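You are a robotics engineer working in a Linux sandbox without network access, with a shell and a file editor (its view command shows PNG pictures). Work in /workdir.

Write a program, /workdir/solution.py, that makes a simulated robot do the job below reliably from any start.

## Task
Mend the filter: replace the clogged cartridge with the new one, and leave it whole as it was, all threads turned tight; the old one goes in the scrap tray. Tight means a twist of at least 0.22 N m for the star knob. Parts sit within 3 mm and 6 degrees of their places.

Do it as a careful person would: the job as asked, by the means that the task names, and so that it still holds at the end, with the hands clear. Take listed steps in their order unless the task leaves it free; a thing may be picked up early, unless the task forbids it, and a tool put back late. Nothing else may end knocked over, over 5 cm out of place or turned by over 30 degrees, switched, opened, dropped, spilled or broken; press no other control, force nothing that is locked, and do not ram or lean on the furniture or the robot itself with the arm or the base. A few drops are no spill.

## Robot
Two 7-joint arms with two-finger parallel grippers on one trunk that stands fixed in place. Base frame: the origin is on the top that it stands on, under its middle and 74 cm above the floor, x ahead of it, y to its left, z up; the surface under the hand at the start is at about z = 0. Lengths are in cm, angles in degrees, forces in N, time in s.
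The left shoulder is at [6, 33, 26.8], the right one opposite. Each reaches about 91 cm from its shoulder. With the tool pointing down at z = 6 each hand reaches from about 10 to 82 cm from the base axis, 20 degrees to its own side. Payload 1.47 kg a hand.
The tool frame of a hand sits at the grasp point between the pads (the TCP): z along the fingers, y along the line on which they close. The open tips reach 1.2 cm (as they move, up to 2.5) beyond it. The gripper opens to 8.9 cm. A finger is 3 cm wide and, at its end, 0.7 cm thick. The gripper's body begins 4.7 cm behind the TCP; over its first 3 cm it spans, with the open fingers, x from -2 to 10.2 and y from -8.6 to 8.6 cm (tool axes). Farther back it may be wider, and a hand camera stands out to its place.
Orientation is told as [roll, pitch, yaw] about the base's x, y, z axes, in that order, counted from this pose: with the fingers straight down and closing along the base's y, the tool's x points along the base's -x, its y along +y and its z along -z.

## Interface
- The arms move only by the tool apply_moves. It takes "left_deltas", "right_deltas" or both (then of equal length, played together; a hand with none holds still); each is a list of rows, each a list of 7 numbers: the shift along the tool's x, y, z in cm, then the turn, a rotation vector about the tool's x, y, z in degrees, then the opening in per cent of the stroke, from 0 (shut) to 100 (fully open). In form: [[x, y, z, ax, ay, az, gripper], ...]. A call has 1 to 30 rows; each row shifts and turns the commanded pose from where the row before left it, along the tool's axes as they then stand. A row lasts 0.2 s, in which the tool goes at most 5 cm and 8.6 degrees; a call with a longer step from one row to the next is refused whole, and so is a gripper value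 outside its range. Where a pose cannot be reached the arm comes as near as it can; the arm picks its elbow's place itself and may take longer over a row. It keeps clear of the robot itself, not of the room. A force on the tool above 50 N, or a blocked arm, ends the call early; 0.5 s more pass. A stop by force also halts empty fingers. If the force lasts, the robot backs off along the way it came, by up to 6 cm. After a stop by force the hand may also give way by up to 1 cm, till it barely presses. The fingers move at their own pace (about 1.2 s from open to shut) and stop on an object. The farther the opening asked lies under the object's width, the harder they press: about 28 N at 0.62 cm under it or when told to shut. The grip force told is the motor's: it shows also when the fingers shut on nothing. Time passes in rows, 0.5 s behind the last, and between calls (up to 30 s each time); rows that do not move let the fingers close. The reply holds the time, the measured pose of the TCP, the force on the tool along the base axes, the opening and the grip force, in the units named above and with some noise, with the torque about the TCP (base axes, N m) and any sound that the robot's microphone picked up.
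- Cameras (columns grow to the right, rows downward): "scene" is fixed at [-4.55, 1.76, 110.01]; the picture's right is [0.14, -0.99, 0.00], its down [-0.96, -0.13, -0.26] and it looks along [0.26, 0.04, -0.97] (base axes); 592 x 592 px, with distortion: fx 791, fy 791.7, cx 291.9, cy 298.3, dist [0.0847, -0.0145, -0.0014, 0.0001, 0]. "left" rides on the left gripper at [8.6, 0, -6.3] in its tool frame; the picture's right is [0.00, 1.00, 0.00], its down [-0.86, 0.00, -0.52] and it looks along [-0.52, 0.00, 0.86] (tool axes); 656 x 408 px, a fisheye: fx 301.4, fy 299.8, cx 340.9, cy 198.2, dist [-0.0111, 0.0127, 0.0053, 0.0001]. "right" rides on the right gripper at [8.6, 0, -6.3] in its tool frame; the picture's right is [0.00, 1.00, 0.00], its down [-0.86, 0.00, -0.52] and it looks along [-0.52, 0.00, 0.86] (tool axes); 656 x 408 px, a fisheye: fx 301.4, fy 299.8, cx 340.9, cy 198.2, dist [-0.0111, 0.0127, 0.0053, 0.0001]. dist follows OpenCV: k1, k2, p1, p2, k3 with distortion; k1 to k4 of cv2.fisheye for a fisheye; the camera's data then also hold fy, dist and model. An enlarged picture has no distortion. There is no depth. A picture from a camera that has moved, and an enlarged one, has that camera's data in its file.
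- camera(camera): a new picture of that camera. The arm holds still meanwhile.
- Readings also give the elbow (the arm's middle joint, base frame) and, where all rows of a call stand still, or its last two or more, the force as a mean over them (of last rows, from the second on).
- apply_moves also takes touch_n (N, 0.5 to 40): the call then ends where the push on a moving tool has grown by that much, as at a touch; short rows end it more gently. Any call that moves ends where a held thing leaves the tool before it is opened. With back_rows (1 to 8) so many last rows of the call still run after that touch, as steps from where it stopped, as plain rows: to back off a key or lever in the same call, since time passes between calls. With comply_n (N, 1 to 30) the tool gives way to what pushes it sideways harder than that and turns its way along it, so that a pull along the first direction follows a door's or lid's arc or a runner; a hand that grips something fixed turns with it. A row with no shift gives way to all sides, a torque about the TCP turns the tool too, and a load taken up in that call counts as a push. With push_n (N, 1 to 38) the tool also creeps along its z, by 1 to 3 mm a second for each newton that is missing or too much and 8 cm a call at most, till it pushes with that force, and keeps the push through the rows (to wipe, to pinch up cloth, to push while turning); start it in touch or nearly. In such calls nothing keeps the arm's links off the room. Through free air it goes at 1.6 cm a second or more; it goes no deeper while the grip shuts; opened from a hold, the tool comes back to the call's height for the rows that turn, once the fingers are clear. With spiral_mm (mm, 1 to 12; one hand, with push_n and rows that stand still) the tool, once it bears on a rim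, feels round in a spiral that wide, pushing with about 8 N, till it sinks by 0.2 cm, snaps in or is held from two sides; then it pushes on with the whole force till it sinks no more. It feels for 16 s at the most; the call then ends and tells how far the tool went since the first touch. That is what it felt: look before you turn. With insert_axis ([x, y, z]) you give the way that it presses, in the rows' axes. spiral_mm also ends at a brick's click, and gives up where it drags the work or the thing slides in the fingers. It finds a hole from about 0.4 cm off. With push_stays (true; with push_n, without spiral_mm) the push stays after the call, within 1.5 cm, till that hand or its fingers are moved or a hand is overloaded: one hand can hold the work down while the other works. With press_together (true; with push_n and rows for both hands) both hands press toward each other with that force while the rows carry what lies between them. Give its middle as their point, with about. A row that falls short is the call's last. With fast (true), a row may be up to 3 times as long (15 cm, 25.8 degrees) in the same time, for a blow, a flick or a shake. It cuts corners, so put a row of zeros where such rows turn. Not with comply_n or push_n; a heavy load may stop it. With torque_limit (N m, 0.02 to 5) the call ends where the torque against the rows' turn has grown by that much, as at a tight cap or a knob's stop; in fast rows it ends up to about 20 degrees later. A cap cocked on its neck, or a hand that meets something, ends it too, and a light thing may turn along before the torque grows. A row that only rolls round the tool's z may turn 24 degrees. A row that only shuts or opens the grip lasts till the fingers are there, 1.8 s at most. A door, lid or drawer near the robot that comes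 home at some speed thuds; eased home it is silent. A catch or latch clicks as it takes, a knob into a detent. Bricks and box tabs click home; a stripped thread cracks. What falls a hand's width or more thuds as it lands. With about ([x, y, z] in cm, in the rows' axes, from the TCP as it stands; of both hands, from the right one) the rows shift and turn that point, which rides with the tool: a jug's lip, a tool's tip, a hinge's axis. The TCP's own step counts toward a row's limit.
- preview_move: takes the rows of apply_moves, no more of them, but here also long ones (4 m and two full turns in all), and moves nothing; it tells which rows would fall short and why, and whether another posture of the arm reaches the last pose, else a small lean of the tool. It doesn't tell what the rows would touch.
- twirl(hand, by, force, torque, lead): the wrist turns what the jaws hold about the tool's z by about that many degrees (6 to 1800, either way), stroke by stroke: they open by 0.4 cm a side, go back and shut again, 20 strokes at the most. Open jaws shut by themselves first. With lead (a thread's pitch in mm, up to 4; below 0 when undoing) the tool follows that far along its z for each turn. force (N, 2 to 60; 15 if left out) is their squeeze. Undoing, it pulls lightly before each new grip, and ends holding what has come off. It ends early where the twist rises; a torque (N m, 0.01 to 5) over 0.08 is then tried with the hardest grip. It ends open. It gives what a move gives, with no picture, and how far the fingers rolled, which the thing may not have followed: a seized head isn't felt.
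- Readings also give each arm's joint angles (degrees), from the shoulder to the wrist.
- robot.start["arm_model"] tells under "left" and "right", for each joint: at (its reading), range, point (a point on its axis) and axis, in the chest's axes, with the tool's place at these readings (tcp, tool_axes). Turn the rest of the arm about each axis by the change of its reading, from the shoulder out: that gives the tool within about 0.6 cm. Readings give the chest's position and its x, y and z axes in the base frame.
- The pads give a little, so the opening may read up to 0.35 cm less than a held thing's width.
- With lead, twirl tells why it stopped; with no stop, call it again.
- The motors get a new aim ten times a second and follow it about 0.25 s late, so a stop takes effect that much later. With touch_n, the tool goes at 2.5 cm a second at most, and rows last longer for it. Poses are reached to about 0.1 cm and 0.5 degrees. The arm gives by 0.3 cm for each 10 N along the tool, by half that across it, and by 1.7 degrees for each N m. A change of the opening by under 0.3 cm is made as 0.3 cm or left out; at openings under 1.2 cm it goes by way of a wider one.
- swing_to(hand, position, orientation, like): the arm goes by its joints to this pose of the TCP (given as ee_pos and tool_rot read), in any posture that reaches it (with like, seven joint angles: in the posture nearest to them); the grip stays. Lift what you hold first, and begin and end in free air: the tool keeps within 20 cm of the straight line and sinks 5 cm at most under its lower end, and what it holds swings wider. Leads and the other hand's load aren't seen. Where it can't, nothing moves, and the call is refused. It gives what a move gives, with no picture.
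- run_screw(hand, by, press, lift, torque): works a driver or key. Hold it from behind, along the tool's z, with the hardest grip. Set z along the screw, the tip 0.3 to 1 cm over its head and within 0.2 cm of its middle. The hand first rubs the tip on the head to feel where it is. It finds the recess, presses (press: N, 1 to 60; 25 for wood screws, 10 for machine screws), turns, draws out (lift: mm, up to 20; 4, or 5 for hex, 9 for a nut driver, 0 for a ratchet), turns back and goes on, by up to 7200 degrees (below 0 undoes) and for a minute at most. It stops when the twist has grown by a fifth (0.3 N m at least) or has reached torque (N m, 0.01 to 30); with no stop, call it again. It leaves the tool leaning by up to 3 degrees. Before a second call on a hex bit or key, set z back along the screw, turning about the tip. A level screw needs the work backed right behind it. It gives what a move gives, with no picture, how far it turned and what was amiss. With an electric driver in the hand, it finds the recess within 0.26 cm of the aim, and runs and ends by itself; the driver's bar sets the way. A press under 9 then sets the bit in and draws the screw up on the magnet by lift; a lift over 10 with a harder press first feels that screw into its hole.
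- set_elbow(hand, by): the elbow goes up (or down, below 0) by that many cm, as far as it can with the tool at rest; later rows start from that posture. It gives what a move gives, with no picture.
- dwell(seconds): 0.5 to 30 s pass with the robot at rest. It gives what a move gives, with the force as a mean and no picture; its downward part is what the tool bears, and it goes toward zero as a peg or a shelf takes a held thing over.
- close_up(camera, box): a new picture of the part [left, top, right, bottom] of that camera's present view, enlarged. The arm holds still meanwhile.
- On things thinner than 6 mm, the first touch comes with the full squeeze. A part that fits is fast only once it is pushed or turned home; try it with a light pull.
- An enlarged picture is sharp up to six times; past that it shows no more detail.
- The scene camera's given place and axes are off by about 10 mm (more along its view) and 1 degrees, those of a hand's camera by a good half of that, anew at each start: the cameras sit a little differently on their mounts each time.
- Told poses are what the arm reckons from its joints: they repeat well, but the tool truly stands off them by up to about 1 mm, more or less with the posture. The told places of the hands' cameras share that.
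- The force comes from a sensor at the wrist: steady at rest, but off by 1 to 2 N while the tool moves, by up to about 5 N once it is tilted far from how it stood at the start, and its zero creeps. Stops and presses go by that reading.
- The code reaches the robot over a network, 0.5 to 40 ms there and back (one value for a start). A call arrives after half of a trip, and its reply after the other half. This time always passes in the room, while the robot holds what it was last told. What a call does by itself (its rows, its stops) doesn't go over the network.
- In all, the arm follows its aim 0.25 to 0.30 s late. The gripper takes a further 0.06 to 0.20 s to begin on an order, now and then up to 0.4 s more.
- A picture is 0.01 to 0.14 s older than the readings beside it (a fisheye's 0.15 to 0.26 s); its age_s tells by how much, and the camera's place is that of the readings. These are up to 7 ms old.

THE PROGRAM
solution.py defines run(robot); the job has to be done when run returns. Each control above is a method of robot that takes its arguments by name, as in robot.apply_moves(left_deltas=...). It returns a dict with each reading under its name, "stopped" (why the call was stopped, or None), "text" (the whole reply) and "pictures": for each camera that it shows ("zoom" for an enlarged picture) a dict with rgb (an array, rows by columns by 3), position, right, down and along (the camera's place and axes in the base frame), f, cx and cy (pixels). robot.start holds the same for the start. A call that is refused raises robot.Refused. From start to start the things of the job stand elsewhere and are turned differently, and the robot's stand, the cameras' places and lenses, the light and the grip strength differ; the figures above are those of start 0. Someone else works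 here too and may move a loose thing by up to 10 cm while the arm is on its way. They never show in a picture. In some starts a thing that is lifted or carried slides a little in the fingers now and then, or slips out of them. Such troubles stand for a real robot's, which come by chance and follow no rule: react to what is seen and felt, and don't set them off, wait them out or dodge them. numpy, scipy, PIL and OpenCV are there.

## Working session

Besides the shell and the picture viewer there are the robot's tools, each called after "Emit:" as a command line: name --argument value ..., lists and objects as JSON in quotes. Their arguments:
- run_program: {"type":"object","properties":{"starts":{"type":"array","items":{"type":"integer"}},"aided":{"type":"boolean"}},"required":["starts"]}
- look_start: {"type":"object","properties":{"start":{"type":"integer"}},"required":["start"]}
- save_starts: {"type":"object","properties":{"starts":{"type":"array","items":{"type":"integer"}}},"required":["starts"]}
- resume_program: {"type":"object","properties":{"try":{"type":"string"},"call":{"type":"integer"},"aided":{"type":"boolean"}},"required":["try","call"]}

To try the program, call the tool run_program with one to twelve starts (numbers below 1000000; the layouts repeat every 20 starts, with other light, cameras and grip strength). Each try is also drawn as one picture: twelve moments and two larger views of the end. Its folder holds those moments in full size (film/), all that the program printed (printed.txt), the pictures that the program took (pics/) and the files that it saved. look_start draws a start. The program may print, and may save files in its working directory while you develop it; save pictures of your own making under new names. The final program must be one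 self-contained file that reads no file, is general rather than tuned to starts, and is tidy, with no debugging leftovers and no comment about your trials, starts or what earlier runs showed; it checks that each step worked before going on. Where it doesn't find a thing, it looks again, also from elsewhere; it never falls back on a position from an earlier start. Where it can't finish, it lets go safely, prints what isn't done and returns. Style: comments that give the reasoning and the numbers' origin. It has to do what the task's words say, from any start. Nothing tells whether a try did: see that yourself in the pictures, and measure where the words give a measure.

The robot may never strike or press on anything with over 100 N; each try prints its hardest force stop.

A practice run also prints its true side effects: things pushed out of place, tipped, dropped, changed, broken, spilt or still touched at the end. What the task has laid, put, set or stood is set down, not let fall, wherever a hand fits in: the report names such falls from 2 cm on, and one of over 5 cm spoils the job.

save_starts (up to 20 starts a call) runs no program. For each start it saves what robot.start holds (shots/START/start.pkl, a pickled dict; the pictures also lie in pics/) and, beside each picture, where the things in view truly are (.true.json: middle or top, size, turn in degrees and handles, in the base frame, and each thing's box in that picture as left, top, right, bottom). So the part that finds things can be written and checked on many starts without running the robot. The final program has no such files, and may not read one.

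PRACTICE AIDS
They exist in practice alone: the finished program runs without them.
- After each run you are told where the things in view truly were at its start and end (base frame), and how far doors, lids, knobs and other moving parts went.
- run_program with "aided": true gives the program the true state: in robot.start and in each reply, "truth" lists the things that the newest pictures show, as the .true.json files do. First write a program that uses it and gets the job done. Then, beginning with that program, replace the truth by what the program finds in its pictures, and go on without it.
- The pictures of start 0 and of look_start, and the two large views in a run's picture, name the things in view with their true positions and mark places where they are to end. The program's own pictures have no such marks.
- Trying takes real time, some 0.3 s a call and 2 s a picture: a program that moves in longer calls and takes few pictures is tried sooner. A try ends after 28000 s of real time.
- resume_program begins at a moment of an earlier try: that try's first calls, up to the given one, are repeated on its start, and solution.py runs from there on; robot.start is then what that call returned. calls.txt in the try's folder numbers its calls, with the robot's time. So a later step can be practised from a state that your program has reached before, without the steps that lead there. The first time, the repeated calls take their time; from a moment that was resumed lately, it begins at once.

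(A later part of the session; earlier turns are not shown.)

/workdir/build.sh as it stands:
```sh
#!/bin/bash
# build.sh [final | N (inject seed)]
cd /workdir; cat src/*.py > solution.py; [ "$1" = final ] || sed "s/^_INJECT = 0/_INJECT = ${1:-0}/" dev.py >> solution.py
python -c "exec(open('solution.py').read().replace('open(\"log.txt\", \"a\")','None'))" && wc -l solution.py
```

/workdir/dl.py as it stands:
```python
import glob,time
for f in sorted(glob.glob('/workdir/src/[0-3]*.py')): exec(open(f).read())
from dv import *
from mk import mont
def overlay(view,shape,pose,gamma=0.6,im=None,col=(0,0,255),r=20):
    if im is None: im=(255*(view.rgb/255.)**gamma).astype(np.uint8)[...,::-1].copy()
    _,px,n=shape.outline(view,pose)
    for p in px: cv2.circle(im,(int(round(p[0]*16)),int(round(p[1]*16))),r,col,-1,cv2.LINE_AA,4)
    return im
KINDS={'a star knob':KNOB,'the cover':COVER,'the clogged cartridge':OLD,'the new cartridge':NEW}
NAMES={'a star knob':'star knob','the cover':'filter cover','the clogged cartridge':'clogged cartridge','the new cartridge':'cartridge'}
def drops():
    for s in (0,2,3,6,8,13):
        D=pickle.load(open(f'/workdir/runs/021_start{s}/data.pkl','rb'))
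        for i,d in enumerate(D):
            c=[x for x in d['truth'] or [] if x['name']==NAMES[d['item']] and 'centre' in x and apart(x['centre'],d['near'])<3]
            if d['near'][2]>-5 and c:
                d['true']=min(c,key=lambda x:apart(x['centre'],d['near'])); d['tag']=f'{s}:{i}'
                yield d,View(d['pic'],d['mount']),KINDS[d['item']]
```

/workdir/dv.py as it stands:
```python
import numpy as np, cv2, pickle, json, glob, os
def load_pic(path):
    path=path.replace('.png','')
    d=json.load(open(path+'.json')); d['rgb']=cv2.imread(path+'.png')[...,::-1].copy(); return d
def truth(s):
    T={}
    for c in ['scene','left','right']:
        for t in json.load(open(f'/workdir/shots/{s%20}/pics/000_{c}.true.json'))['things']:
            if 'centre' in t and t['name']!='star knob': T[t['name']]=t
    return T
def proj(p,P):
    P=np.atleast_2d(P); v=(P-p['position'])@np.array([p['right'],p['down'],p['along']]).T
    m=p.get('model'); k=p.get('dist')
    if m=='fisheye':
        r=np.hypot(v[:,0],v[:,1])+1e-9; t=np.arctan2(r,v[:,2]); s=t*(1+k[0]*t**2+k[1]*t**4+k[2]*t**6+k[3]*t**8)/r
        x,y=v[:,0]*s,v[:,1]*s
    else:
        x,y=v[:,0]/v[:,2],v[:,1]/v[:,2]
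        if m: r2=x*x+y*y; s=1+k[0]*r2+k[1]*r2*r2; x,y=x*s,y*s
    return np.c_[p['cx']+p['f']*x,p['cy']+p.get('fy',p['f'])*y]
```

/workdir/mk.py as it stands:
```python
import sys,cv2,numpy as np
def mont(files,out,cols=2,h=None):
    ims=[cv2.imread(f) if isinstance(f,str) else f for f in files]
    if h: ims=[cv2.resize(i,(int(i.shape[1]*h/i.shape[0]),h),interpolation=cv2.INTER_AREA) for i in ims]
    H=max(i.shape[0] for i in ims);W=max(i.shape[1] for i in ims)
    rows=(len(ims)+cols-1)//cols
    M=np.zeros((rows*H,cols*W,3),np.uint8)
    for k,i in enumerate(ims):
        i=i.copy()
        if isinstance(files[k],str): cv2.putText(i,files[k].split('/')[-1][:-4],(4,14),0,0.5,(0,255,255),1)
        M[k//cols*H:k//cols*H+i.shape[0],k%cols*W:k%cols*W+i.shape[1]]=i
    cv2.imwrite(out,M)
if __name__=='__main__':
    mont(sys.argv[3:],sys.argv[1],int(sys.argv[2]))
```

```bash
cd /workdir && cat src/50_work.py
```

```text
# --------------------------------------------------------------------------
# Finding, taking and putting down
# --------------------------------------------------------------------------

class Worker:
    """The robot at the bench. One hand works at a time while the other waits aside."""

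    def __init__(self, robot):
        self.robot = robot
        self.hands = [Hand(robot, side) for side in ("left", "right")]
        self.hand = None    # the hand at work
        self.load = None    # the item that it holds
        self.held = None    # that item's pose in the tool's axes
        self.bench = Bench()
        self.body = None    # the filter's bolted body; its x runs through the studs
        self.bodies = {}    # the same as each hand reckons it, once its camera is calibrated
        self.items = []
        self.tray = None    # a place well inside the tray

    # Getting about

    def park(self, hand):
        """Out to its own side and high up, clear of the bench and the other arm."""
        position = at_height(hand.shoulder + 32 * direction(75 * np.sign(hand.shoulder[1])), 38)
        tool = tool_down(hand.yaw_for(position, 0))
        hand.rise(SURVEY)
        hand.swing(position, tool)
        if not hand.is_at(position, tool):
            hand.travel(position, tool, SURVEY)

    def use(self, hand):
        if self.hand not in (None, hand):
            self.park(self.hand)
        self.hand = hand
        return hand

    def nearest_hand(self, place):
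        return min(self.hands, key=lambda hand: apart(hand.shoulder, place))

    def heights(self, without=None):
        resting = [item for item in self.items if item.pose and item is not self.load]
        return self.bench.heights(self.body, resting, without)

    def go(self, position, tool):
        """Travel to above a place, with the fingers or the load clear of all on the way.
        Leaning back lowers the camera by 2 mm a degree; a steep lean is taken only at the end."""
        hand, lean = self.hand, lean_of(tool)
        on_the_way = tool_down(yaw_of(tool), min(lean, STEEP))
        points = self.held(self.load.kind.shape.edges[:, 0]) if self.load else np.array([[FINGER, 0, TIP]])
        points = np.r_[points @ hand.tool.T, points @ on_the_way.T]
        tallest = self.bench.tallest(self.heights(), hand.position, position, apart(points, [0, 0]).max() + 2)
        hand.travel(position, on_the_way,
                    max(CARRY - min(0, lean, lean_of(hand.tool)) / 5, tallest - points[:, 2].min() + 2.5))
        if lean > STEEP:
            hand.move(hand.aim, tool)

    def awkwardness(self, hand, position, tool, gap, heights):
        """A cost for a pose of a hand: for being near things, and for the last joint being far
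        from its middle. Its ends are at 175 degrees."""
        twist = abs(hand.twist(position, yaw_of(tool)))
        crowding = self.bench.crowding(heights, position + hand_outline(gap) @ tool.T)
        return crowding + twist / 100 if twist < 165 else np.inf

    # Finding

    def confirm(self, item, guess, reach=1.2):
        """Look closely whether an item rests near a guess; if so, note where exactly. Only
        on the bench top is its height known for sure."""
        kind = item.kind
        view = self.hand.look_closely(kind.box(guess, reach + 0.5))
        pose, score = fit_lying(view, kind, guess, reach) if guess.tilt > 1 else (guess, 0)
        if pose.tilt < 8:
            z = pose.foot[2] if pose.foot[2] > 0.3 else 0
            pose, score = fit_standing(view, kind, pose.upright(z), reach, rise=float(z > 0))
        if score > kind.sure:
            item.pose = pose
        return score > kind.sure

    def glance(self):
        """A picture, which also adds to what is known of the bench."""
        view = self.hand.look()
        self.bench.survey(view)
        return view

    def lookouts(self, leads):
        """Pictures from above each lead and then from all over the bench, each from three
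        sides. A hand with a load keeps to its own side."""
        sweep = [hand.shoulder + radius * direction(angle * np.sign(hand.shoulder[1]))
                 for angle, radius in ((-35, 35), (-20, 55), (25, 45), (80, 28)) for hand in self.hands]
        for lead in [*leads, *sorted(sweep, key=lambda place: self.nearest_hand(place) is not self.hand)]:
            hand = self.hand if self.load else self.use(self.nearest_hand(lead))
            radius = np.clip(apart(lead, hand.shoulder), 25, 58)
            position = at_height(hand.shoulder + radius * direction(hand.bearing(lead)), SURVEY)
            for twist in (0, 120, -120):
                with suppress(Blocked):
                    hand.travel(position, tool_down(hand.yaw_for(position, twist)), SURVEY)
                yield self.glance()

    def spot_standing(self, item, view, z):
        """Check the likeliest places in a picture for an item that stands at the height z."""
        return any(self.confirm(item, Pose(at_height(point, z)))
                   for point in sightings(view, item.kind, z, None)[:3])

    def spot_fallen(self, item, view, lead):
        """Check the likeliest places in a picture for an item that may rest in any way, on the
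        bench or on the filter: on its block, or as high as the item's own seat."""
        kind = item.kind
        twins = [other.middle for other in self.items if other.kind is kind and other is not item]
        points = [point for point in sightings(view, kind, 0, lead)
                  if all(apart(along_sight(view.position, point, twin[2]), twin) > 2.5 for twin in twins)]
        ledges = (COVER_SEAT, KNOB_SEAT + 0.3) if kind is KNOB else (COVER_SEAT + 0.3, STUD_TOP - 7.5)
        for point in points[:3]:
            floors = [0] + [z for z in ledges
                            if apart(along_sight(view.position, point, z + kind.top[0]), self.body.foot) < 9]
            corners = np.array(list(product((-1, 1), repeat=3))) * [kind.reach + 3, kind.reach + 3, 2]
            pose, score = fit_fallen(self.hand.look_closely(point + corners), kind, point, floors)
            if score > kind.sure and all(apart(pose(UP * kind.middle), twin) > 2 for twin in twins):
                # Half a turn about its axis does not show; the way round that it was is kept.
                item.pose = pose.spun(180 * (bool(item.pose) and pose.axes[:, 0] @ item.pose.axes[:, 0] < 0))
                return True
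        return False

    def search(self, item, lead):
        if not any(self.spot_fallen(item, view, lead) for view in self.lookouts([lead])):
            raise Trouble(f"{item.name} is nowhere to be seen")

    def spot_tray(self, view):
        """Note a place in the tray if the picture shows it: in its middle, or toward the
        robot where it stands far off. Half its width is 7.5 cm."""
        room = self.bench.tray_room(view)
        ease = np.max([hand.ease(self.bench.plan.places) for hand in self.hands], axis=0)
        if room.max() < 5:
            return False
        score = np.where(room > 4.4, room + np.minimum(ease, 2), -np.inf)
        self.tray = at_height(self.bench.plan.places.reshape(-1, 2)[score.argmax()], TRAY_FLOOR)
        return True

    def search_tray(self, leads):
        if not any(self.spot_tray(view) for view in self.lookouts(leads)):
            raise Trouble("the scrap tray is nowhere to be seen")

    # Taking

    def choose_grasp(self, item, goal, failed):
        """The best way to take an item that has to go to a goal: with room for the hand, fit to
        put the item down upright, unlike those that failed, and by a hand near to both."""
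        heights = self.heights(without=item)

        def cost(grasp):
            hand, (position, tool) = grasp.hand, grasp.pose(item)
            return (self.awkwardness(hand, position, tool, grasp.grip.width + SPARE, heights)
                    + item.best_rest(item.pose.axes[:, 2] @ tool)[1] + abs(grasp.lean) / 4
                    + 5 * (grasp.grip is not item.kind.grip) + 12 * sum(map(grasp.likeness, failed))
                    + max(apart(hand.shoulder, position), apart(hand.shoulder, goal)) / 8
                    + max(0, -hand.ease(position)) + 3 * (hand not in self.bodies) + (hand is not self.hand))

        ways = [(cost(grasp), grasp) for hand in self.hands for grasp in ways_to_take(item, hand)]
        for price, grasp in sorted(ways, key=lambda way: way[0]):
            position, tool = grasp.pose(item)
            if price < np.inf and all(grasp.hand.posture(at_height(position, z), tool) is not None
                                      for z in (position[2], CARRY + 5)):
                return grasp
        raise Trouble(f"{item.name} is out of reach")

    def pick(self, item, goal):
        """Take an item from where it rests, looking at it afresh on the way down."""
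        failed = []
        for _ in range(10):
            grasp, axis = self.choose_grasp(item, goal, failed), item.pose.axes[:, 2]
            hand, (position, tool) = self.use(grasp.hand), grasp.pose(item)
            try:
                self.go(position + UP * HOVER, tool)
            except Blocked:
                failed.append(grasp)
                continue
            hand.grip(grasp.grip.width + SPARE)
            if hand.feel_down(position[2] + HOVER, BRISK):
                failed.append(grasp)
            elif not self.confirm(item, item.pose):
                failed.append(grasp)
                self.search(item, item.middle)
            elif axis @ item.pose.axes[:, 2] > 0.95:  # else it calls for another grasp
                if self.close_on(item, grasp):
                    return
                failed.append(grasp)
        raise Trouble(f"{item.name} cannot be gripped")

    def close_on(self, item, grasp):
        """Go down round an item, grip it and lift it; or come up again without it. One that
        stands is looked at once more, as the fingers would tip it if it had been moved."""
        hand, width, (position, tool) = self.hand, grasp.grip.width, grasp.pose(item)
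        hand.settle(position + UP * HOVER, tool)
        if not hand.feel_down(position[2], BRISK) and (item.pose.tilt > 1 or self.confirm(item, item.pose, 0.6)):
            hand.settle(*grasp.pose(item))
            hand.grip(0)
            if abs(hand.gap - width) < 0.35:
                self.take_hold(item, width)
                hand.move(hand.aim + UP * 3, step=0.5)
                return True
            hand.grip(width + SPARE)
        hand.rise(position[2] + HOVER)
        return False

    def take_hold(self, item, width):
        self.load, self.hand.load_width = item, width
        self.held = item.pose.seen_from(self.hand.position, self.hand.tool)

    def load_pose(self):
        return self.held.carried_by(self.hand.position, self.hand.tool)

    def check_load(self):
        """Measure how the load sits in the fingers now, since it may have slid or swung:
        mostly by little, so the wide search comes second."""
        hand, kind, guess = self.hand, self.load.kind, self.load_pose()
        for swing in (18, 60):
            poses = [guess.turned_about(UP * kind.grip.height, turned(hand.tool[:, 1] * share * (swing - 18)))
                     for share in (-1, 1)] + [guess, guess.shifted(2 * hand.tool[:, 2])]
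            view = hand.look_closely(np.concatenate([kind.box(pose, 0.8) for pose in poses]))
            pose, score = fit_held(view, kind, guess, hand.tool, swing)
            if score > kind.sure:
                self.held = pose.seen_from(hand.position, hand.tool)
                return True
        return False

    # Putting down

    def pose_for(self, spot, z):
        """The TCP and the tool's axes with the load over a spot and its lowest point at z."""
        kind, lean = self.load.kind, lean_for(self.held.axes[:, 2], spot.tilt, spot.most_lean)[0]
        askew = wrap(heading(tool_down(0, lean) @ self.held.axes[:, 0]), 180) if spot.square else 0
        tool = tool_down(spot.yaw - askew, lean)
        load = self.held.carried_by(np.zeros(3), tool)
        return at_height(spot.place, z) - at_height(load(UP * kind.height / 2), kind.shape.span(load)[0]), tool

    def load_over(self, spot):
        """How far the load's lowest point is above a spot."""
        return self.load.kind.shape.span(self.load_pose())[0] - spot.place[2]

    def approach(self, spot, clear):
        """Carry the load over a spot, and bring it down to the height clear."""
        self.go(*self.pose_for(spot, clear))
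        self.check_load()
        self.hand.move(*self.pose_for(spot, spot.place[2] + self.load_over(spot)), step=1.0)
        return not self.hand.feel_down(self.pose_for(spot, clear)[0][2], BRISK)

    def lower(self, spot, clear):
        """Line the load up over a spot at the height clear, and lower it till it touches.
        Tells how far above the spot it came to rest."""
        hand = self.hand
        hand.settle(*self.pose_for(spot, clear))
        touched = hand.feel_down(self.pose_for(spot, spot.place[2] - 0.6)[0][2], GENTLE)
        self.check_load()
        return self.load_over(spot) if touched else np.inf

    def let_go(self):
        """Open round the load and go up to where the camera sees it well."""
        hand, item, gap = self.hand, self.load, self.hand.load_width + SPARE
        item.pose = self.load_pose()
        self.load = hand.load_width = None
        hand.grip(gap)
        hand.rise(hand.position[2] + HOVER)
        if lean_of(hand.tool) > STEEP + 1:
            hand.move(hand.aim, tool_down(yaw_of(hand.tool)))

    def spot_at(self, place, tilt):
        """The spot at a place with the yaw that gives the hand most room. A load that is laid
        down has to lie so that it can be taken again with its top toward the camera."""
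        hand, heights, axis = self.hand, self.heights(), self.held.axes[:, 2]

        def cost(spot):
            position, tool = self.pose_for(spot, place[2])
            retake = abs(hand.twist(place, heading(-tool @ axis))) / 20 if tilt and self.load.must_stand else 0
            return self.awkwardness(hand, position, tool, hand.load_width + SPARE, heights) + retake

        for spot in sorted((Spot(place, hand.yaw_for(place, twist), tilt) for twist in spread(140, 20)), key=cost):
            if hand.posture(*self.pose_for(spot, place[2])) is not None:
                return spot
        return None

    def free_spot(self, hands, refused):
        """A spot on bare bench near the filter, which these hands reach too. The hand sweeps a
        circle of 13 cm; more room than that is of no use. For a steep lean the arm has to be
        stretched to between 52 and 57 cm, with a clear lane under the wrist."""
        hand, kind, places, heights = self.hand, self.load.kind, self.bench.plan.places, self.heights()
        tilt = self.load.best_rest(self.held.axes[:, 2])[0]
        steep = lean_for(self.held.axes[:, 2], tilt, MOST_LEAN)[0] > STEEP + 5
        room, radius = self.bench.room(heights > 0), apart(places, hand.shoulder)
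        lacks = [self.bench.room(heights > FILTER_TOP) - 15, room - 7 - kind.reach / 2,
                 3 * (apart(places, [0, 0]) - 22), 3 * (57 - radius),  # off the mast; able to lean back
                 *(3 * (other.ease(places) - 6) for other in hands),
                 *(3 * (apart(places, other.shoulder) - 26) for other in self.hands),
                 *(3 * (apart(places, place) - 8) for place in refused)]
        if steep:
            inward = unit(hand.shoulder[:2] - places + 1e-6)
            lacks += [10 * (radius - 52), 10 * (57 - radius),
                      *(self.bench.under(room, places + back * inward) - 9 for back in (8, 16, 24))]
        score = np.minimum(lacks, 0).sum(0) - 0.1 * apart(places, self.body.foot)
        place = at_height(places.reshape(-1, 2)[score.argmax()], 0)
        refused.append(place)
        return Spot(place, hand.yaw_for(place, 0), tilt, MOST_LEAN) if steep else self.spot_at(place, tilt)

    def set_down(self, spot):
        """Put the load on a level spot that it is over, and see where it rests. Where it is
        laid down the finger tips may touch first, 1 cm early."""
        item, floor = self.load, spot.place[2]
        self.check_load()
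        if abs(self.lower(spot, floor + 2)) > (1.3 if spot.tilt else 0.5):
            return False
        self.let_go()
        if not self.confirm(item, item.pose if spot.tilt else item.pose.upright(floor)):
            self.search(item, spot.place)
        return True

    def set_aside(self, hands=()):
        """Put the load on bare bench, as upright as it can be. Tells whether it stands."""
        item, refused = self.load, []
        if item.pose.tilt > 1:
            self.check_load()
        for _ in range(5):
            spot = self.free_spot(hands, refused)
            with suppress(Blocked):
                if spot and self.is_free(spot) and self.approach(spot, 3) and self.set_down(spot):
                    return item.pose.tilt < 8
        raise Trouble(f"there is no free place for {item.name}")

    def is_free(self, spot):
        """Look from above whether the new cartridge or the tray has been moved to a spot."""
        self.go(self.pose_for(spot, 0)[0], tool_down(spot.yaw, min(lean_of(self.pose_for(spot, 0)[1]), STEEP)))
        view, plan = self.glance(), self.bench.plan
        return view.from_above(view.mask(["pale", "red"]), plan, 0)[apart(plan.places, spot.place) < 4.5].mean() < 0.1

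    def bring(self, item, put, goal):
        """Have put set an item in its place, taking the item up anew where it has slipped
        out, or where put found it badly held and set it aside."""
        for _ in range(10):
            try:
                if self.load is not item:
                    self.pick(item, goal)
                if put():
                    return
            except Slipped:
                self.load, fell_from = None, self.hand.position
                self.hand.grip(item.kind.grip.width + SPARE)
                self.search(item, fell_from)
        raise Trouble(f"{item.name} will not go in its place")
```

```bash
cd /workdir && cat src/60_job.py; cat dev.py; cat t8.py
```

```text
# --------------------------------------------------------------------------
# The job
# --------------------------------------------------------------------------

class Mender(Worker):
    """The steps of the leaflet. The studs are told apart as the ends -1 and 1."""

    def __init__(self, robot):
        super().__init__(robot)
        self.cover = Item("the cover", COVER)
        self.old = Item("the clogged cartridge", OLD, must_stand=False)
        self.new = Item("the new cartridge", NEW)
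        self.knobs = {-1: Item("the first knob", KNOB), 1: Item("the second knob", KNOB)}
        self.items = [self.cover, self.old, self.new, *self.knobs.values()]

    def steps(self):
        return [("find the filter, the new cartridge and the tray", self.look_round),
                ("take the first knob off", lambda: self.take_knob_off(-1)),
                ("take the second knob off", lambda: self.take_knob_off(1)),
                ("take the cover off", lambda: self.bring(self.cover, self.set_aside, self.body.foot)),
                ("put the clogged cartridge in the tray", self.scrap_old),
                ("seat the new cartridge", self.seat_new),
                ("put the cover on", self.put_cover_on),
                ("screw the second knob on", lambda: self.screw_knob_on(1, alone=True)),
                ("screw the first knob on", lambda: self.screw_knob_on(-1, alone=False)),
                ("turn both knobs tight", self.tighten_both)]

    # Where the filter is

    def on_filter(self, end, z):
        """A point on the filter's axis (end 0) or on a stud's, as the working hand reckons."""
        return self.bodies.get(self.hand, self.body)([end * STUD, 0, z])

    def filter_yaw(self):
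        """The yaw at which the fingers close across the line of the studs."""
        along = self.bodies.get(self.hand, self.body).spin
        return min((along, along + 180), key=lambda yaw: abs(self.hand.twist(self.body.foot, yaw)))

    def filter_hand(self):
        return min(self.bodies, key=lambda hand: apart(hand.shoulder, self.body.foot))

    def look_round(self):
        """The scene camera is off by up to 3 cm, so it only tells where to look."""
        leads = sightings(View(self.robot.start["pictures"]["scene"]), COVER, COVER_SEAT, None)[:1]
        for hand in self.hands:
            self.park(hand)
        scene = View(self.robot.camera(camera="scene")["pictures"]["scene"])
        leads = sightings(scene, COVER, COVER_SEAT, None)[:1] + leads
        if not any(self.spot_standing(self.cover, view, COVER_SEAT) for view in self.lookouts(leads)):
            raise Trouble("the filter is nowhere to be seen")
        self.body, first = self.cover.pose.upright(0), self.hand
        for hand in sorted(self.hands, key=lambda hand: hand is not first):
            if hand is first or hand.ease(self.body.foot) > STUD:
                self.use(hand)
                self.calibrate()
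                self.survey()
        self.cover.pose = self.body.upright(COVER_SEAT)
        self.old.pose = self.body.upright(CARTRIDGE_SEAT)
        for end, knob in self.knobs.items():
            knob.pose = Pose(self.on_filter(end, KNOB_SEAT))
        if not self.new.pose:
            self.search(self.new, (sightings(scene, NEW, 0, None) + [self.body.foot])[0])
        if self.tray is None:
            self.search_tray([])

    def survey(self):
        """From over the filter, look all round for bare bench, the tray and the new cartridge."""
        hand, position = self.hand, self.on_filter(0, SURVEY)
        for twist in (-135, -45, 45, 135):
            hand.travel(position, tool_down(hand.yaw_for(position, twist)), SURVEY)
            view = self.glance()
            self.spot_tray(view)
            if not self.new.pose:
                self.spot_standing(self.new, view, 0)

    def calibrate(self):
        """Find how the camera sits on its hand, and where the filter is, from the knobs as
        they show from several sides and heights. The camera's told place is off by up to
        1.5 cm, and the parts have to meet within about 1 mm."""
        hand, marks = self.hand, []

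        def body_at(values):
            return Pose([*values[6:8], 0], turned(UP * values[8]))

        def misses(values):
            rows = []
            for picture, end, pixel in marks:
                view, top = View(picture, values[:6]), body_at(values)([end * STUD, 0, FILTER_TOP])
                rows.append((view.project(top) - pixel) * np.linalg.norm(top - view.position) / picture["f"])
            return np.array(rows)

        first = values = np.r_[hand.mount, self.body.foot[:2], self.body.spin]
        doubt = np.array([1, 1, 1, 0.7, 0.7, 0.7, 3, 3, 5])
        # Over which end, how high and at what twist; a second round, if needed, is a little apart.
        stations = [(0, 27, 20), (0, 20, 125), (0, 24, -40), (0, 20, -135), (-1, 19, None), (1, 19, None)]
        for shift in (0, 25):
            for over, z, twist in stations:
                position = self.on_filter(over, z + shift / 10)
                yaw = self.filter_yaw() if twist is None else hand.yaw_for(position, twist + shift)
                hand.travel(position, tool_down(yaw), SURVEY if not marks else position[2])
                hand.move(position)
                guesses = {end: Pose(self.on_filter(end, KNOB_SEAT)) for end in ([over] if over else [-1, 1])}
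                view = hand.look_closely(np.concatenate([KNOB.box(guess, 1.8) for guess in guesses.values()]))
                for end, guess in guesses.items():
                    pose, score = fit_standing(view, KNOB, guess, reach=1.8, rise=2)
                    if score > KNOB.sure:
                        marks.append((view.picture, end, view.project(pose(UP * KNOB.height))))
                values = least_squares(lambda v: np.r_[misses(v).ravel() / 0.02, (v - first) / doubt],
                                       values, loss="soft_l1", x_scale=doubt).x
                hand.mount, self.bodies[hand] = values[:6], body_at(values)
            if len(marks) >= 8 and np.quantile(np.abs(misses(values)), 0.85) < 0.06:
                self.body = self.bodies[hand]
                return
        raise Trouble("the filter's knobs cannot be measured")

    # Taking apart

    def straddle_knob(self, end):
        """Bring the open fingers round a knob that is on its stud."""
        hand, knob = self.use(self.filter_hand()), self.knobs[end]
        tool = tool_down(self.filter_yaw())
        hover = self.on_filter(end, KNOB_SEAT + KNOB.grip.height + HOVER)
        self.go(hover, tool)
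        hand.grip(KNOB.grip.width + 1.6)
        hand.settle(hover, tool)
        if not self.confirm(knob, Pose(self.on_filter(end, KNOB_SEAT)), reach=0.3):
            raise Trouble(f"{knob.name} is not on its stud")
        grasp = self.on_filter(end, knob.pose.foot[2] + KNOB.grip.height)
        if hand.feel_down(grasp[2], BRISK):
            raise Trouble(f"something is in the way of the fingers at {knob.name}")
        hand.settle(grasp, tool)

    def unscrew(self, end):
        """The thread is six turns long, and one call makes two or three."""
        self.straddle_knob(end)
        hand, knob = self.hand, self.knobs[end]
        if not any("come off" in hand.twirl(-1800, torque=0.8) for _ in range(6)):
            raise Trouble(f"{knob.name} does not come off")
        knob.pose = Pose(hand.position - UP * KNOB.grip.height)
        self.take_hold(knob, KNOB.grip.width)

    def take_knob_off(self, end):
        self.unscrew(end)
        self.bring(self.knobs[end], self.set_aside, self.body.foot)

    def scrap_old(self):
        """One that has fallen into the tray is set down there anew, if it can be gripped."""
        try:
            self.bring(self.old, self.put_in_tray, self.tray)
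        except Trouble:
            if self.load or not self.is_in_tray(self.old.middle):
                raise

    def is_in_tray(self, place):
        """Whether a cartridge at a place is clear of the tray's outer edge."""
        self.hand.rise(CARRY)
        return self.bench.under(self.bench.tray_room(self.glance()), place) > OLD.reach - 0.5

    def put_in_tray(self):
        """The tray may have been moved, so it is looked at twice on the way down."""
        spot = self.spot_at(self.tray, self.old.best_rest(self.held.axes[:, 2])[0])
        if spot is None:
            self.set_aside([self.nearest_hand(self.tray)])
            return False
        self.go(*self.pose_for(spot, TRAY_FLOOR))
        if not self.spot_tray(self.glance()):
            self.search_tray([spot.place])
        if apart(spot.place, self.tray) > 3:
            return False
        spot = replace(spot, place=self.tray)
        return (self.approach(spot, TRAY_RIM + 3)
                and self.bench.under(self.bench.tray_room(self.glance()), spot.place) > 3
                and self.set_down(spot) and self.is_in_tray(self.old.middle))

    # Putting together

    def held_upright(self, within):
        return self.held.axes[2, 2] < -np.cos(np.radians(within))

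    def well_held(self):
        """Whether the load sits square enough in the fingers to be fitted. A knob has to be
        turned about its own axis, and its star is only 1.3 cm high."""
        kind = self.load.kind
        tilt, aside, low = (2.5, 0.15, 0.7) if kind is KNOB else (6, 0.8, 1.3)
        x, _, z = self.held(UP * kind.grip.height)
        return self.held_upright(tilt) and abs(x) < aside and z < low

    def seat_spot(self, end, seat):
        """The cover goes back the same way round, where the last joint allows it."""
        place, yaw = self.on_filter(end, seat), self.filter_yaw()
        if self.load.kind is not COVER:
            return Spot(place, yaw)
        ears = heading(tool_down(yaw) @ self.held.axes[:, 0])
        turn = abs(wrap(ears - self.body.spin)) > 90 and abs(self.hand.twist(place, yaw + 180)) < 150
        return Spot(place, yaw + 180 * turn, square=True)

    def fit_load(self, end, seat, clear):
        """Lower the load onto the filter till its foot is at the height seat. It is lined up
        at the height clear. One that is badly held is set aside, to be taken anew."""
        hand = self.hand
        if hand in self.bodies and self.held_upright(6):
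            spot = self.seat_spot(end, seat)
            self.approach(spot, clear)
            for _ in range(3):
                if not (self.check_load() and self.well_held()):
                    break
                short = self.lower(spot, clear)
                if 0.2 < short < np.inf:  # on a rim: the fits leave about 1 mm, as does the arm's play
                    hand.follow([(hand.aim, hand.aim_tool)], still=2, push_n=10, spiral_mm=3)
                    self.check_load()
                    short = self.load_over(spot)
                if -0.5 < short < 0.25:
                    return True
                hand.rise(self.pose_for(spot, clear)[0][2])
        self.set_aside([self.filter_hand()])
        return False

    def is_seated(self, item, end, seat):
        """Within the 3 mm that the task allows."""
        place = self.on_filter(end, seat)
        if not self.confirm(item, Pose(place, item.pose.upright(0).axes), reach=0.3):
            self.search(item, place)
        return item.pose.tilt < 6 and np.linalg.norm(item.pose.foot - place) < 0.3

    def fit_part(self, item, seat, clear):
        def put():
            if not self.fit_load(0, seat, clear):
                return False
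            self.let_go()
            return self.is_seated(item, 0, seat)

        self.bring(item, put, self.body.foot)

    def seat_new(self):
        self.fit_part(self.new, CARTRIDGE_SEAT, CARTRIDGE_SEAT + 3.5)

    def put_cover_on(self):
        self.fit_part(self.cover, COVER_SEAT, CARTRIDGE_SEAT + NEW.height + 1.5)

    def tighten(self, by, torque):
        """Turn the knob between the fingers till it takes a twist. Pads that slip on it at
        nearly that twist show as much."""
        for _ in range(6):
            stopped = self.hand.twirl(by, torque)
            slipped_at = re.search(r"at about ([\d.]+) N m", stopped)
            if "torque asked for" in stopped or slipped_at and float(slipped_at[1]) > SNUG - 0.05:
                return True
        return False

    def knob_is_home(self, end):
        self.hand.rise(KNOB_SEAT + KNOB.grip.height + HOVER)
        return self.is_seated(self.knobs[end], end, KNOB_SEAT)

    def screw_knob_on(self, end, alone):
        """A knob that is alone tips the cover, and runs about 100 degrees past its seat in doing
        so. It is slackened by that much, so that the other can draw the cover level."""
        knob = self.knobs[end]

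        def put():
            if not self.fit_load(end, THREAD_START, STUD_TOP + 1.5):
                return False
            self.load, knob.pose = None, self.load_pose()
            snug = self.tighten(1800, SNUG)
            if snug and alone:
                self.hand.twirl(-110, torque=0.8)
            if self.knob_is_home(end) and snug:
                return True
            if apart(knob.pose.foot, self.on_filter(end, 0)) < 0.5:
                self.unscrew(end)
            return False

        self.bring(knob, put, self.body.foot)

    def tighten_both(self):
        for end in (1, -1):
            self.straddle_knob(end)
            if not (self.tighten(180, TIGHT) and self.knob_is_home(end)):
                raise Trouble(f"{self.knobs[end].name} does not get tight")

    def stand_back(self):
        """Leave nothing in the hand, and the hand clear of the bench."""
        def put_down_here():
            self.hand.feel_down(0, BRISK)
            self.let_go()

        for put_down in (self.set_aside, put_down_here):
            with suppress(Trouble, Slipped, self.robot.Refused):
                if self.load and self.hand.load_width:
                    put_down()
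        with suppress(Trouble, Slipped, self.robot.Refused):
            if self.hand:
                self.park(self.hand)


def run(robot):
    mender = Mender(robot)
    steps = mender.steps()
    try:
        while steps:
            steps[0][1]()
            steps.pop(0)
    except (Trouble, robot.Refused) as trouble:
        print(f"Stopped: {trouble}. Not done: " + "; ".join(name for name, _ in steps) + ".")
    mender.stand_back()


# ---- development logging (not part of the final program)
import functools, time as _time, traceback, pickle as _pk
_LOG = open("log.txt", "a")
_S = {"d": 0, "t": 0, "n": 0, "truth": None}
def _f(x):
    if isinstance(x, np.ndarray): return str(np.round(x, 2).tolist()) if x.size <= 4 else (f"tool({yaw_of(x):.0f})" if x.shape == (3, 3) else "arr")
    if isinstance(x, Pose): return f"P{np.round(x.foot, 2).tolist()} tilt {x.tilt:.1f} spin {heading(x.axes[:, 2] if 20<x.tilt<160 else x.axes[:, 0]):.0f}"
    if isinstance(x, Item): return x.name.split()[1]
    if isinstance(x, Kind): return x.colours[0]
    if isinstance(x, Hand): return x.side
    if isinstance(x, Grasp): return f"G({x.hand.side} h{x.grip.height} turn {x.turn} lean {x.lean})"
    if isinstance(x, Spot): return f"S({_f(x.place)} yaw {x.yaw:.0f} tilt {x.tilt} most {x.most_lean})"
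    if isinstance(x, (float, np.floating)): return f"{x:.2f}"
    if isinstance(x, (list, tuple)): return "(" + ", ".join(map(_f, x[:4])) + ")"
    if isinstance(x, (View,)) or callable(x): return "."
    return str(x)[:150]
def _log(*a): _LOG.write(f"{_S['t']:6.1f} #{_S['n']:<3d} p{_S.get('p',2):<3d} " + " " * _S["d"] + " ".join(map(str, a)) + "\n"); _LOG.flush()
def _wrap(f, name, skip, enter=True):
    @functools.wraps(f)
    def g(*a, **k):
        s = name + "(" + ", ".join([_f(x) for x in a[skip:]] + [f"{n}={_f(v)}" for n, v in k.items()]) + ")"
        if enter: _log(s)
        _S["d"] += 1
        try: r = f(*a, **k)
        except BaseException as e:
            _S["d"] -= 1; _log("!!", name, type(e).__name__, e); raise
        _S["d"] -= 1
        extra = ""
        if name == "check_load": extra = "held " + _f(a[0].held) + f" lean {np.degrees(np.arctan2(a[0].held.axes[0,2],-a[0].held.axes[2,2])):.1f} gap {a[0].hand.gap}"
        if name == "calibrate": extra = _f(a[0].body) + " " + str(a[0].hand.mount.round(2))
        if name in ("fit_fallen", "fit_lying") and _S["truth"]:
            c = r[0](UP * a[1].height / 2); T = [t for t in _S["truth"] if "centre" in t]
            if T:
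                t = min(T, key=lambda t: np.linalg.norm(t["centre"] - c)); extra = f"TRUE {t['name'][:6]} off {_f(c - t['centre'])} tilt {t['tilt']}"
        if name == "spot_tray": extra = _f(a[0].tray)
        if name in ("feel_down", "twirl", "swing"): extra = _f(a[0].position) + f" gap {a[0].gap} rolled {a[0].reply.get('fingers rolled','')}"
        if r is not None or extra or not enter: _log(name if enter else s, "->", _f(r), extra)
        return r
    return g
for _c, _ns, _e in ((Worker, "park search search_tray pick lower set_down set_aside let_go", True), (Worker, "check_load spot_tray choose_grasp free_spot close_on", False),
                (Mender, "calibrate survey unscrew scrap_old put_in_tray fit_load fit_part screw_knob_on tighten_both", True),
                (Mender, "well_held is_seated is_in_tray", False), (Hand, "swing twirl feel_down", False)):
    for _n in _ns.split():
        if hasattr(_c, _n): setattr(_c, _n, _wrap(getattr(_c, _n), _n, 1, _e))
for _n in ("fit_standing", "fit_held", "fit_lying", "fit_fallen"):
    globals()[_n] = _wrap(globals()[_n], _n, 2 if _n == "fit_fallen" else 9, False)
def _dump(m):
    P = lambda p: p and (p.foot, p.axes)
    _pk.dump(dict(mount={h.side: h.mount for h in m.hands}, bodies={h.side: P(b) for h, b in m.bodies.items()}, bare=m.bench.bare, red=m.bench.red,
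                  arm=m.robot.start['arm_model'], tray=m.tray, items=[P(i.pose) for i in m.items], hand=m.hand and m.hand.side,
                  lens={h.side: ({k: v for k, v in h.lens.items() if k != "rgb"}, h.lens_tool) for h in m.hands}), open(f"state_{_S['n']}.pkl", "wb"))
def _dumping(f):
    def g(self, *a, **k):
        _dump(self); return f(self, *a, **k)
    return g
for _n in ("search", "pick", "unscrew", "fit_load"): setattr(Mender, _n, _dumping(getattr(Mender, _n)))
_INJECT = 0
_mi = Mender.__init__
def _minit(self, robot):
    _mi(self, robot); _S["m"] = self
    _S["rng"] = np.random.default_rng(int(abs(robot.start["chest position"][0] * 1e4 + robot.start["right_ee_pos"][0] * 1e3 + robot.start["pictures"].get("scene", {"position": [1]})["position"][0] * 1e5)) + _INJECT)
    _S["left"] = {}
Mender.__init__ = _minit
def _inject(k):
    """Drop each item at most once, after a random number of carried rows."""
    m = _S.get("m")
    if not m or not m.load or not m.hand.load_width: return k
    key = m.hand.side + "_deltas"; rows = k[key]; name = m.load.name
    left = _S["left"].setdefault(name, int(_S["rng"].uniform(3, 200 if m.load.kind in (KNOB, COVER) else 90)))
    _S["left"][name] = left - len(rows)
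    if not 0 < left <= len(rows): return k
    wide = min(100, 100 * (m.hand.load_width + 0.8) / STROKE); Z = [0] * 6
    head = rows[:max(0, min(left, 22) - 3)] + [r[:6] + [wide] for r in rows[max(0, min(left, 22) - 3):min(left, 22)]]
    _log("INJECT", name)
    return {key: head + [Z + [wide], Z + [wide], Z + [0], Z + [0]]}
class _Robot:
    def __init__(s, r): s.r = r; s.start = r.start; s.Refused = r.Refused
    def __getattr__(s, n):
        def g(**k):
            _S["n"] += 1
            if n == "apply_moves" and _INJECT: k = _inject(k)
            r = getattr(s.r, n)(**k); _S["t"] = r.get("time", _S["t"])
            if n in ("camera", "close_up"): _S["p"] = _S.get("p", 2) + 1
            if n == "set_elbow": _log("elbow", r[k["hand"] + "_joint angles"])
            if n == "close_up" and _S.get("m") and "truth" in r: _S["truth"] = r["truth"]
            st = r.get("stopped")
            if st and "as much as was asked" not in st and n != "twirl": _log("STOP", n, st[:300])
            for l in r["text"].split("\n"):
                if any(w in l for w in ("sound", "heard", "thud", "click", "crack")) : _log("SOUND", l[:200])
            return r
        return g
_run = run
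def run(robot):
    global print
    _p = print
    def print(*a): _log("PRINT", *a); _p(*a)
    try: _run(_Robot(robot))
    except Exception:
        _log(traceback.format_exc()); raise
    _log("END cpu", _time.process_time())
from dl import *
import re
def pic(run,call):
    P=sorted(glob.glob(f'runs/{run}/pics/*.png'))
    for l in open(f'runs/{run}/log.txt'):
        m=re.search(rf'#{call} +p(\d+)',l)
        if m: return P[int(m[1])]
run='026_start3'; st=pickle.load(open(f'runs/{run}/state_385.pkl','rb')); L=[]
for c in (392,394,415,417,452,464,501,513):
    v=View(load_pic(pic(run,c)),st['mount']['left']); t=time.time(); T=np.array([24.7,7.4,6.8])
    p,s=fit_fallen(v,NEW,np.array([24,7.2,10.]),[0,2.7,5])
    print(c,round(s,2),round(p.tilt),(p(UP*3.2)-T).round(2),round(time.time()-t,1)); L.append(overlay(v,NEW.shape,p,r=30))
mont(L,'v/a.png',4,320)
```

```bash
cd /workdir && ./build.sh && cat ev rc lg dl.py && ls runs | tail -8
```

```text
1692 solution.py
#!/bin/bash
# events of a run number
for d in /workdir/runs/$1_start*; do r=$(basename $d); echo "== $r $(tail -1 $d/log.txt | cut -c1-60)"; /workdir/lg $r ${2:-150} | grep -E "INJECT|STOP|SOUND|PRINT|search\(|search_tray\(|well_held\(\) -> False|check_load\(\) -> False|fit_load -> False|set_down -> False|is_seated.*False|close_on.*False|Traceback|!! (swing|pick|fd)" | grep -v "it sank and bears" | head -${3:-14}; done
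#!/bin/bash
# recovery story of one try
/workdir/lg $1 400 | cut -c8- | grep -E "INJECT|STOP|SOUND|PRINT|search\(|fit_fallen| fl |choose_grasp|close_on|free_spot|check_load\(\) -> False|well_held\(\) -> False|fit_load ->|set_down ->|set_aside ->|is_seated|is_in_tray|Traceback|!! (pick|search)|Error" | sed 's/choose_grasp([^)]*)[^>]*>/cg/; s/free_spot(.*) -> S/free /; s/fit_fallen(\([^)]*\), (\([^)]*\)))/ff[\2]/; s/close_on(.*) ->/close/; s/; the commanded.*//; s/  */ /g; s/ p[0-9]* / /' | sed -n "${2:-1,200}p" | cut -c1-${3:-170}
#!/bin/bash
# compact log view: lg RUN_DIR
sed 's/fit_standing() ->/fs/; s/fit_lying() ->/fl/; s/tilt 0.0 //g; s/feel_down/fd/; s/ rolled $//; s/fit_held() -> (P[^)]*, \([0-9.]*\))/fh \1/; s/ -> None//; s/   */  /g' /workdir/runs/$1/log.txt | cut -c1-${2:-170}
import glob,time
for f in sorted(glob.glob('/workdir/src/[0-3]*.py')): exec(open(f).read())
from dv import *
from mk import mont
def overlay(view,shape,pose,gamma=0.6,im=None,col=(0,0,255),r=20):
    if im is None: im=(255*(view.rgb/255.)**gamma).astype(np.uint8)[...,::-1].copy()
    _,px,n=shape.outline(view,pose)
    for p in px: cv2.circle(im,(int(round(p[0]*16)),int(round(p[1]*16))),r,col,-1,cv2.LINE_AA,4)
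    return im
KINDS={'a star knob':KNOB,'the cover':COVER,'the clogged cartridge':OLD,'the new cartridge':NEW}
NAMES={'a star knob':'star knob','the cover':'filter cover','the clogged cartridge':'clogged cartridge','the new cartridge':'cartridge'}
def drops():
    for s in (0,2,3,6,8,13):
        D=pickle.load(open(f'/workdir/runs/021_start{s}/data.pkl','rb'))
        for i,d in enumerate(D):
            c=[x for x in d['truth'] or [] if x['name']==NAMES[d['item']] and 'centre' in x and apart(x['centre'],d['near'])<3]
            if d['near'][2]>-5 and c:
                d['true']=min(c,key=lambda x:apart(x['centre'],d['near'])); d['tag']=f'{s}:{i}'
                yield d,View(d['pic'],d['mount']),KINDS[d['item']]
022_start0
023_start0
023_start4
024_start0
025_start0
026_start0
026_start2
026_start3
```

Emit:
run_program --starts '[1,2,3,5,11,18]' --aided true

```text
start 1: the program ran to its end; ended at 1496 s after 512 calls; force stops 0; side effects: none; picture: runs/027_start1/film.png
truly, at the start (base frame, cm): cartridge middle [23.1, -16.8, 3.2], turned 68.0 degrees; filter cover middle [53.0, -6.0, 7.7], turned 0.0 degrees; star knob middle [46.8, -6.0, 12.0], turned 0.0 degrees; star knob middle [59.2, -6.0, 12.0], turned 0.0 degrees; clogged cartridge middle [53.0, -6.0, 6.2], turned 0.0 degrees; scrap tray top [73.2, -16.0, 0.4], turned -26.0 degrees; leaflet middle [59.2, 23.1, 13.3], turned 18.0 degrees
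truly, at the end (base frame, cm): cartridge middle [53.0, -6.0, 6.2], turned 28.0 degrees; filter cover middle [53.0, -6.0, 7.7], turned 0.0 degrees; star knob middle [46.8, -6.0, 12.0], turned 155.0 degrees; star knob middle [59.2, -6.0, 12.0], turned -74.0 degrees; clogged cartridge middle [69.9, -16.1, 3.6], turned 1.0 degrees; scrap tray top [73.2, -16.0, 0.4], turned -26.0 degrees

start 2: the program ran to its end; ended at 1665 s after 580 calls; force stops 0; side effects: none; picture: runs/027_start2/film.png
truly, at the start (base frame, cm): cartridge middle [23.3, 11.6, 3.2], turned -44.0 degrees; filter cover middle [29.0, -3.0, 7.7], turned -90.0 degrees; star knob middle [29.0, 3.2, 12.0], turned -90.0 degrees; star knob middle [29.0, -9.2, 12.0], turned -90.0 degrees; clogged cartridge middle [29.0, -3.0, 6.2], turned -90.0 degrees; scrap tray top [33.7, -29.1, 0.4], turned -92.0 degrees; leaflet middle [59.2, -13.3, 13.3], turned -98.0 degrees; scrap tray middle [33.7, -29.1, 1.5], turned -92.0 degrees
truly, at the end (base frame, cm): cartridge middle [29.0, -3.0, 6.2], turned -15.0 degrees; filter cover middle [29.0, -3.0, 7.7], turned -90.0 degrees; star knob middle [29.0, 3.2, 12.0], turned 145.0 degrees; star knob middle [29.0, -9.2, 12.0], turned -108.0 degrees; clogged cartridge middle [33.2, -30.1, 3.6], turned -145.0 degrees; scrap tray top [33.7, -29.1, 0.4], turned -92.0 degrees

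start 3: the program ran to its end; ended at 1438 s after 457 calls; force stops 0; side effects: none; picture: runs/027_start3/film.png
truly, at the start (base frame, cm): cartridge middle [36.2, 16.7, 3.2], turned 149.0 degrees; filter cover middle [24.0, 7.0, 7.7], turned -90.0 degrees; star knob middle [24.0, 13.2, 12.0], turned -90.0 degrees; star knob middle [24.0, 0.8, 12.0], turned -90.0 degrees; clogged cartridge middle [24.0, 7.0, 6.2], turned -90.0 degrees; scrap tray top [19.9, -18.3, 0.4], turned -101.0 degrees; leaflet middle [56.8, 10.9, 13.3], turned -84.0 degrees; scrap tray middle [19.9, -18.3, 1.5], turned -101.0 degrees
truly, at the end (base frame, cm): cartridge middle [24.0, 7.0, 6.2], turned 140.0 degrees; filter cover middle [24.0, 7.0, 7.7], turned -90.0 degrees; star knob middle [24.0, 13.2, 12.0], turned 75.0 degrees; star knob middle [24.0, 0.8, 12.0], turned 57.0 degrees; clogged cartridge middle [20.2, -16.9, 3.6], turned -105.0 degrees; scrap tray top [19.9, -18.3, 0.4], turned -101.0 degrees; white strainer block middle [20.5, -85.5, 0.7], turned -90.0 degrees

start 5: the program ran to its end; ended at 1465 s after 479 calls; force stops 0; side effects: none; picture: runs/027_start5/film.png
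truly, at the start (base frame, cm): cartridge middle [17.3, 10.7, 3.2], turned 130.0 degrees; filter cover middle [29.0, 2.0, 7.7], turned -90.0 degrees; star knob middle [29.0, 8.2, 12.0], turned -90.0 degrees; star knob middle [29.0, -4.2, 12.0], turned -90.0 degrees; clogged cartridge middle [29.0, 2.0, 6.2], turned -90.0 degrees; scrap tray top [22.2, -25.7, 0.4], turned -67.0 degrees; leaflet middle [54.1, 2.2, 13.3], turned -105.0 degrees; scrap tray middle [22.2, -25.7, 1.5], turned -67.0 degrees
truly, at the end (base frame, cm): cartridge middle [29.0, 2.0, 6.2], turned 140.0 degrees; filter cover middle [29.0, 2.0, 7.7], turned -90.0 degrees; star knob middle [29.0, -4.2, 12.0], turned 148.0 degrees; clogged cartridge middle [22.0, -26.0, 3.6], turned -131.0 degrees; scrap tray top [22.2, -25.7, 0.4], turned -67.0 degrees

start 11: the program ran to its end; ended at 1499 s after 488 calls; force stops 0; side effects: none; picture: runs/027_start11/film.png
truly, at the start (base frame, cm): cartridge middle [18.9, 21.5, 3.2], turned 49.0 degrees; filter cover middle [29.0, 7.0, 7.7], turned -90.0 degrees; star knob middle [29.0, 13.2, 12.0], turned -90.0 degrees; star knob middle [29.0, 0.8, 12.0], turned -90.0 degrees; clogged cartridge middle [29.0, 7.0, 6.2], turned -90.0 degrees; scrap tray top [29.3, -17.8, 0.4], turned -96.0 degrees; leaflet middle [49.5, 19.7, 13.3], turned -99.0 degrees; scrap tray middle [29.3, -17.8, 1.5], turned -96.0 degrees
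truly, at the end (base frame, cm): cartridge middle [29.0, 7.0, 6.2], turned -61.0 degrees; filter cover middle [29.0, 6.9, 7.6], turned -90.0 degrees; star knob middle [29.0, 13.2, 12.0], turned 20.0 degrees; star knob middle [29.0, 0.8, 12.0], turned 56.0 degrees; clogged cartridge middle [29.0, -16.8, 3.6], turned -140.0 degrees; scrap tray top [29.3, -17.8, 0.4], turned -96.0 degrees; white strainer block middle [25.5, -85.5, 0.7], turned -90.0 degrees

start 18: the program ran to its end; ended at 815 s after 289 calls; force stops 0; side effects: none; picture: runs/027_start18/film.png
truly, at the start (base frame, cm): cartridge middle [16.7, 23.1, 3.2], turned -67.0 degrees; filter cover middle [24.0, -8.0, 7.7], turned -90.0 degrees; star knob middle [24.0, -1.8, 12.0], turned -90.0 degrees; star knob middle [24.0, -14.2, 12.0], turned -90.0 degrees; clogged cartridge middle [24.0, -8.0, 6.2], turned -90.0 degrees; scrap tray top [24.7, -32.1, 0.4], turned -97.0 degrees; leaflet middle [58.8, 3.4, 13.3], turned -88.0 degrees; scrap tray middle [24.7, -32.1, 1.5], turned -97.0 degrees
truly, at the end (base frame, cm): cartridge middle [16.7, 23.1, 3.2], turned -67.0 degrees; filter cover middle [30.1, 17.1, 5.3], turned -116.0 degrees; star knob middle [37.1, -7.9, 1.5], turned 160.0 degrees; star knob middle [36.0, 4.1, 1.5], turned -130.0 degrees; clogged cartridge middle [24.1, -30.8, 3.6], turned -141.0 degrees; scrap tray top [24.7, -32.1, 0.4], turned -97.0 degrees
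Stopped: the new cartridge cannot be gripped. Not done: seat the new cartridge; put the cover on; screw the second knob on; screw the first knob on; turn both knobs tight.
```

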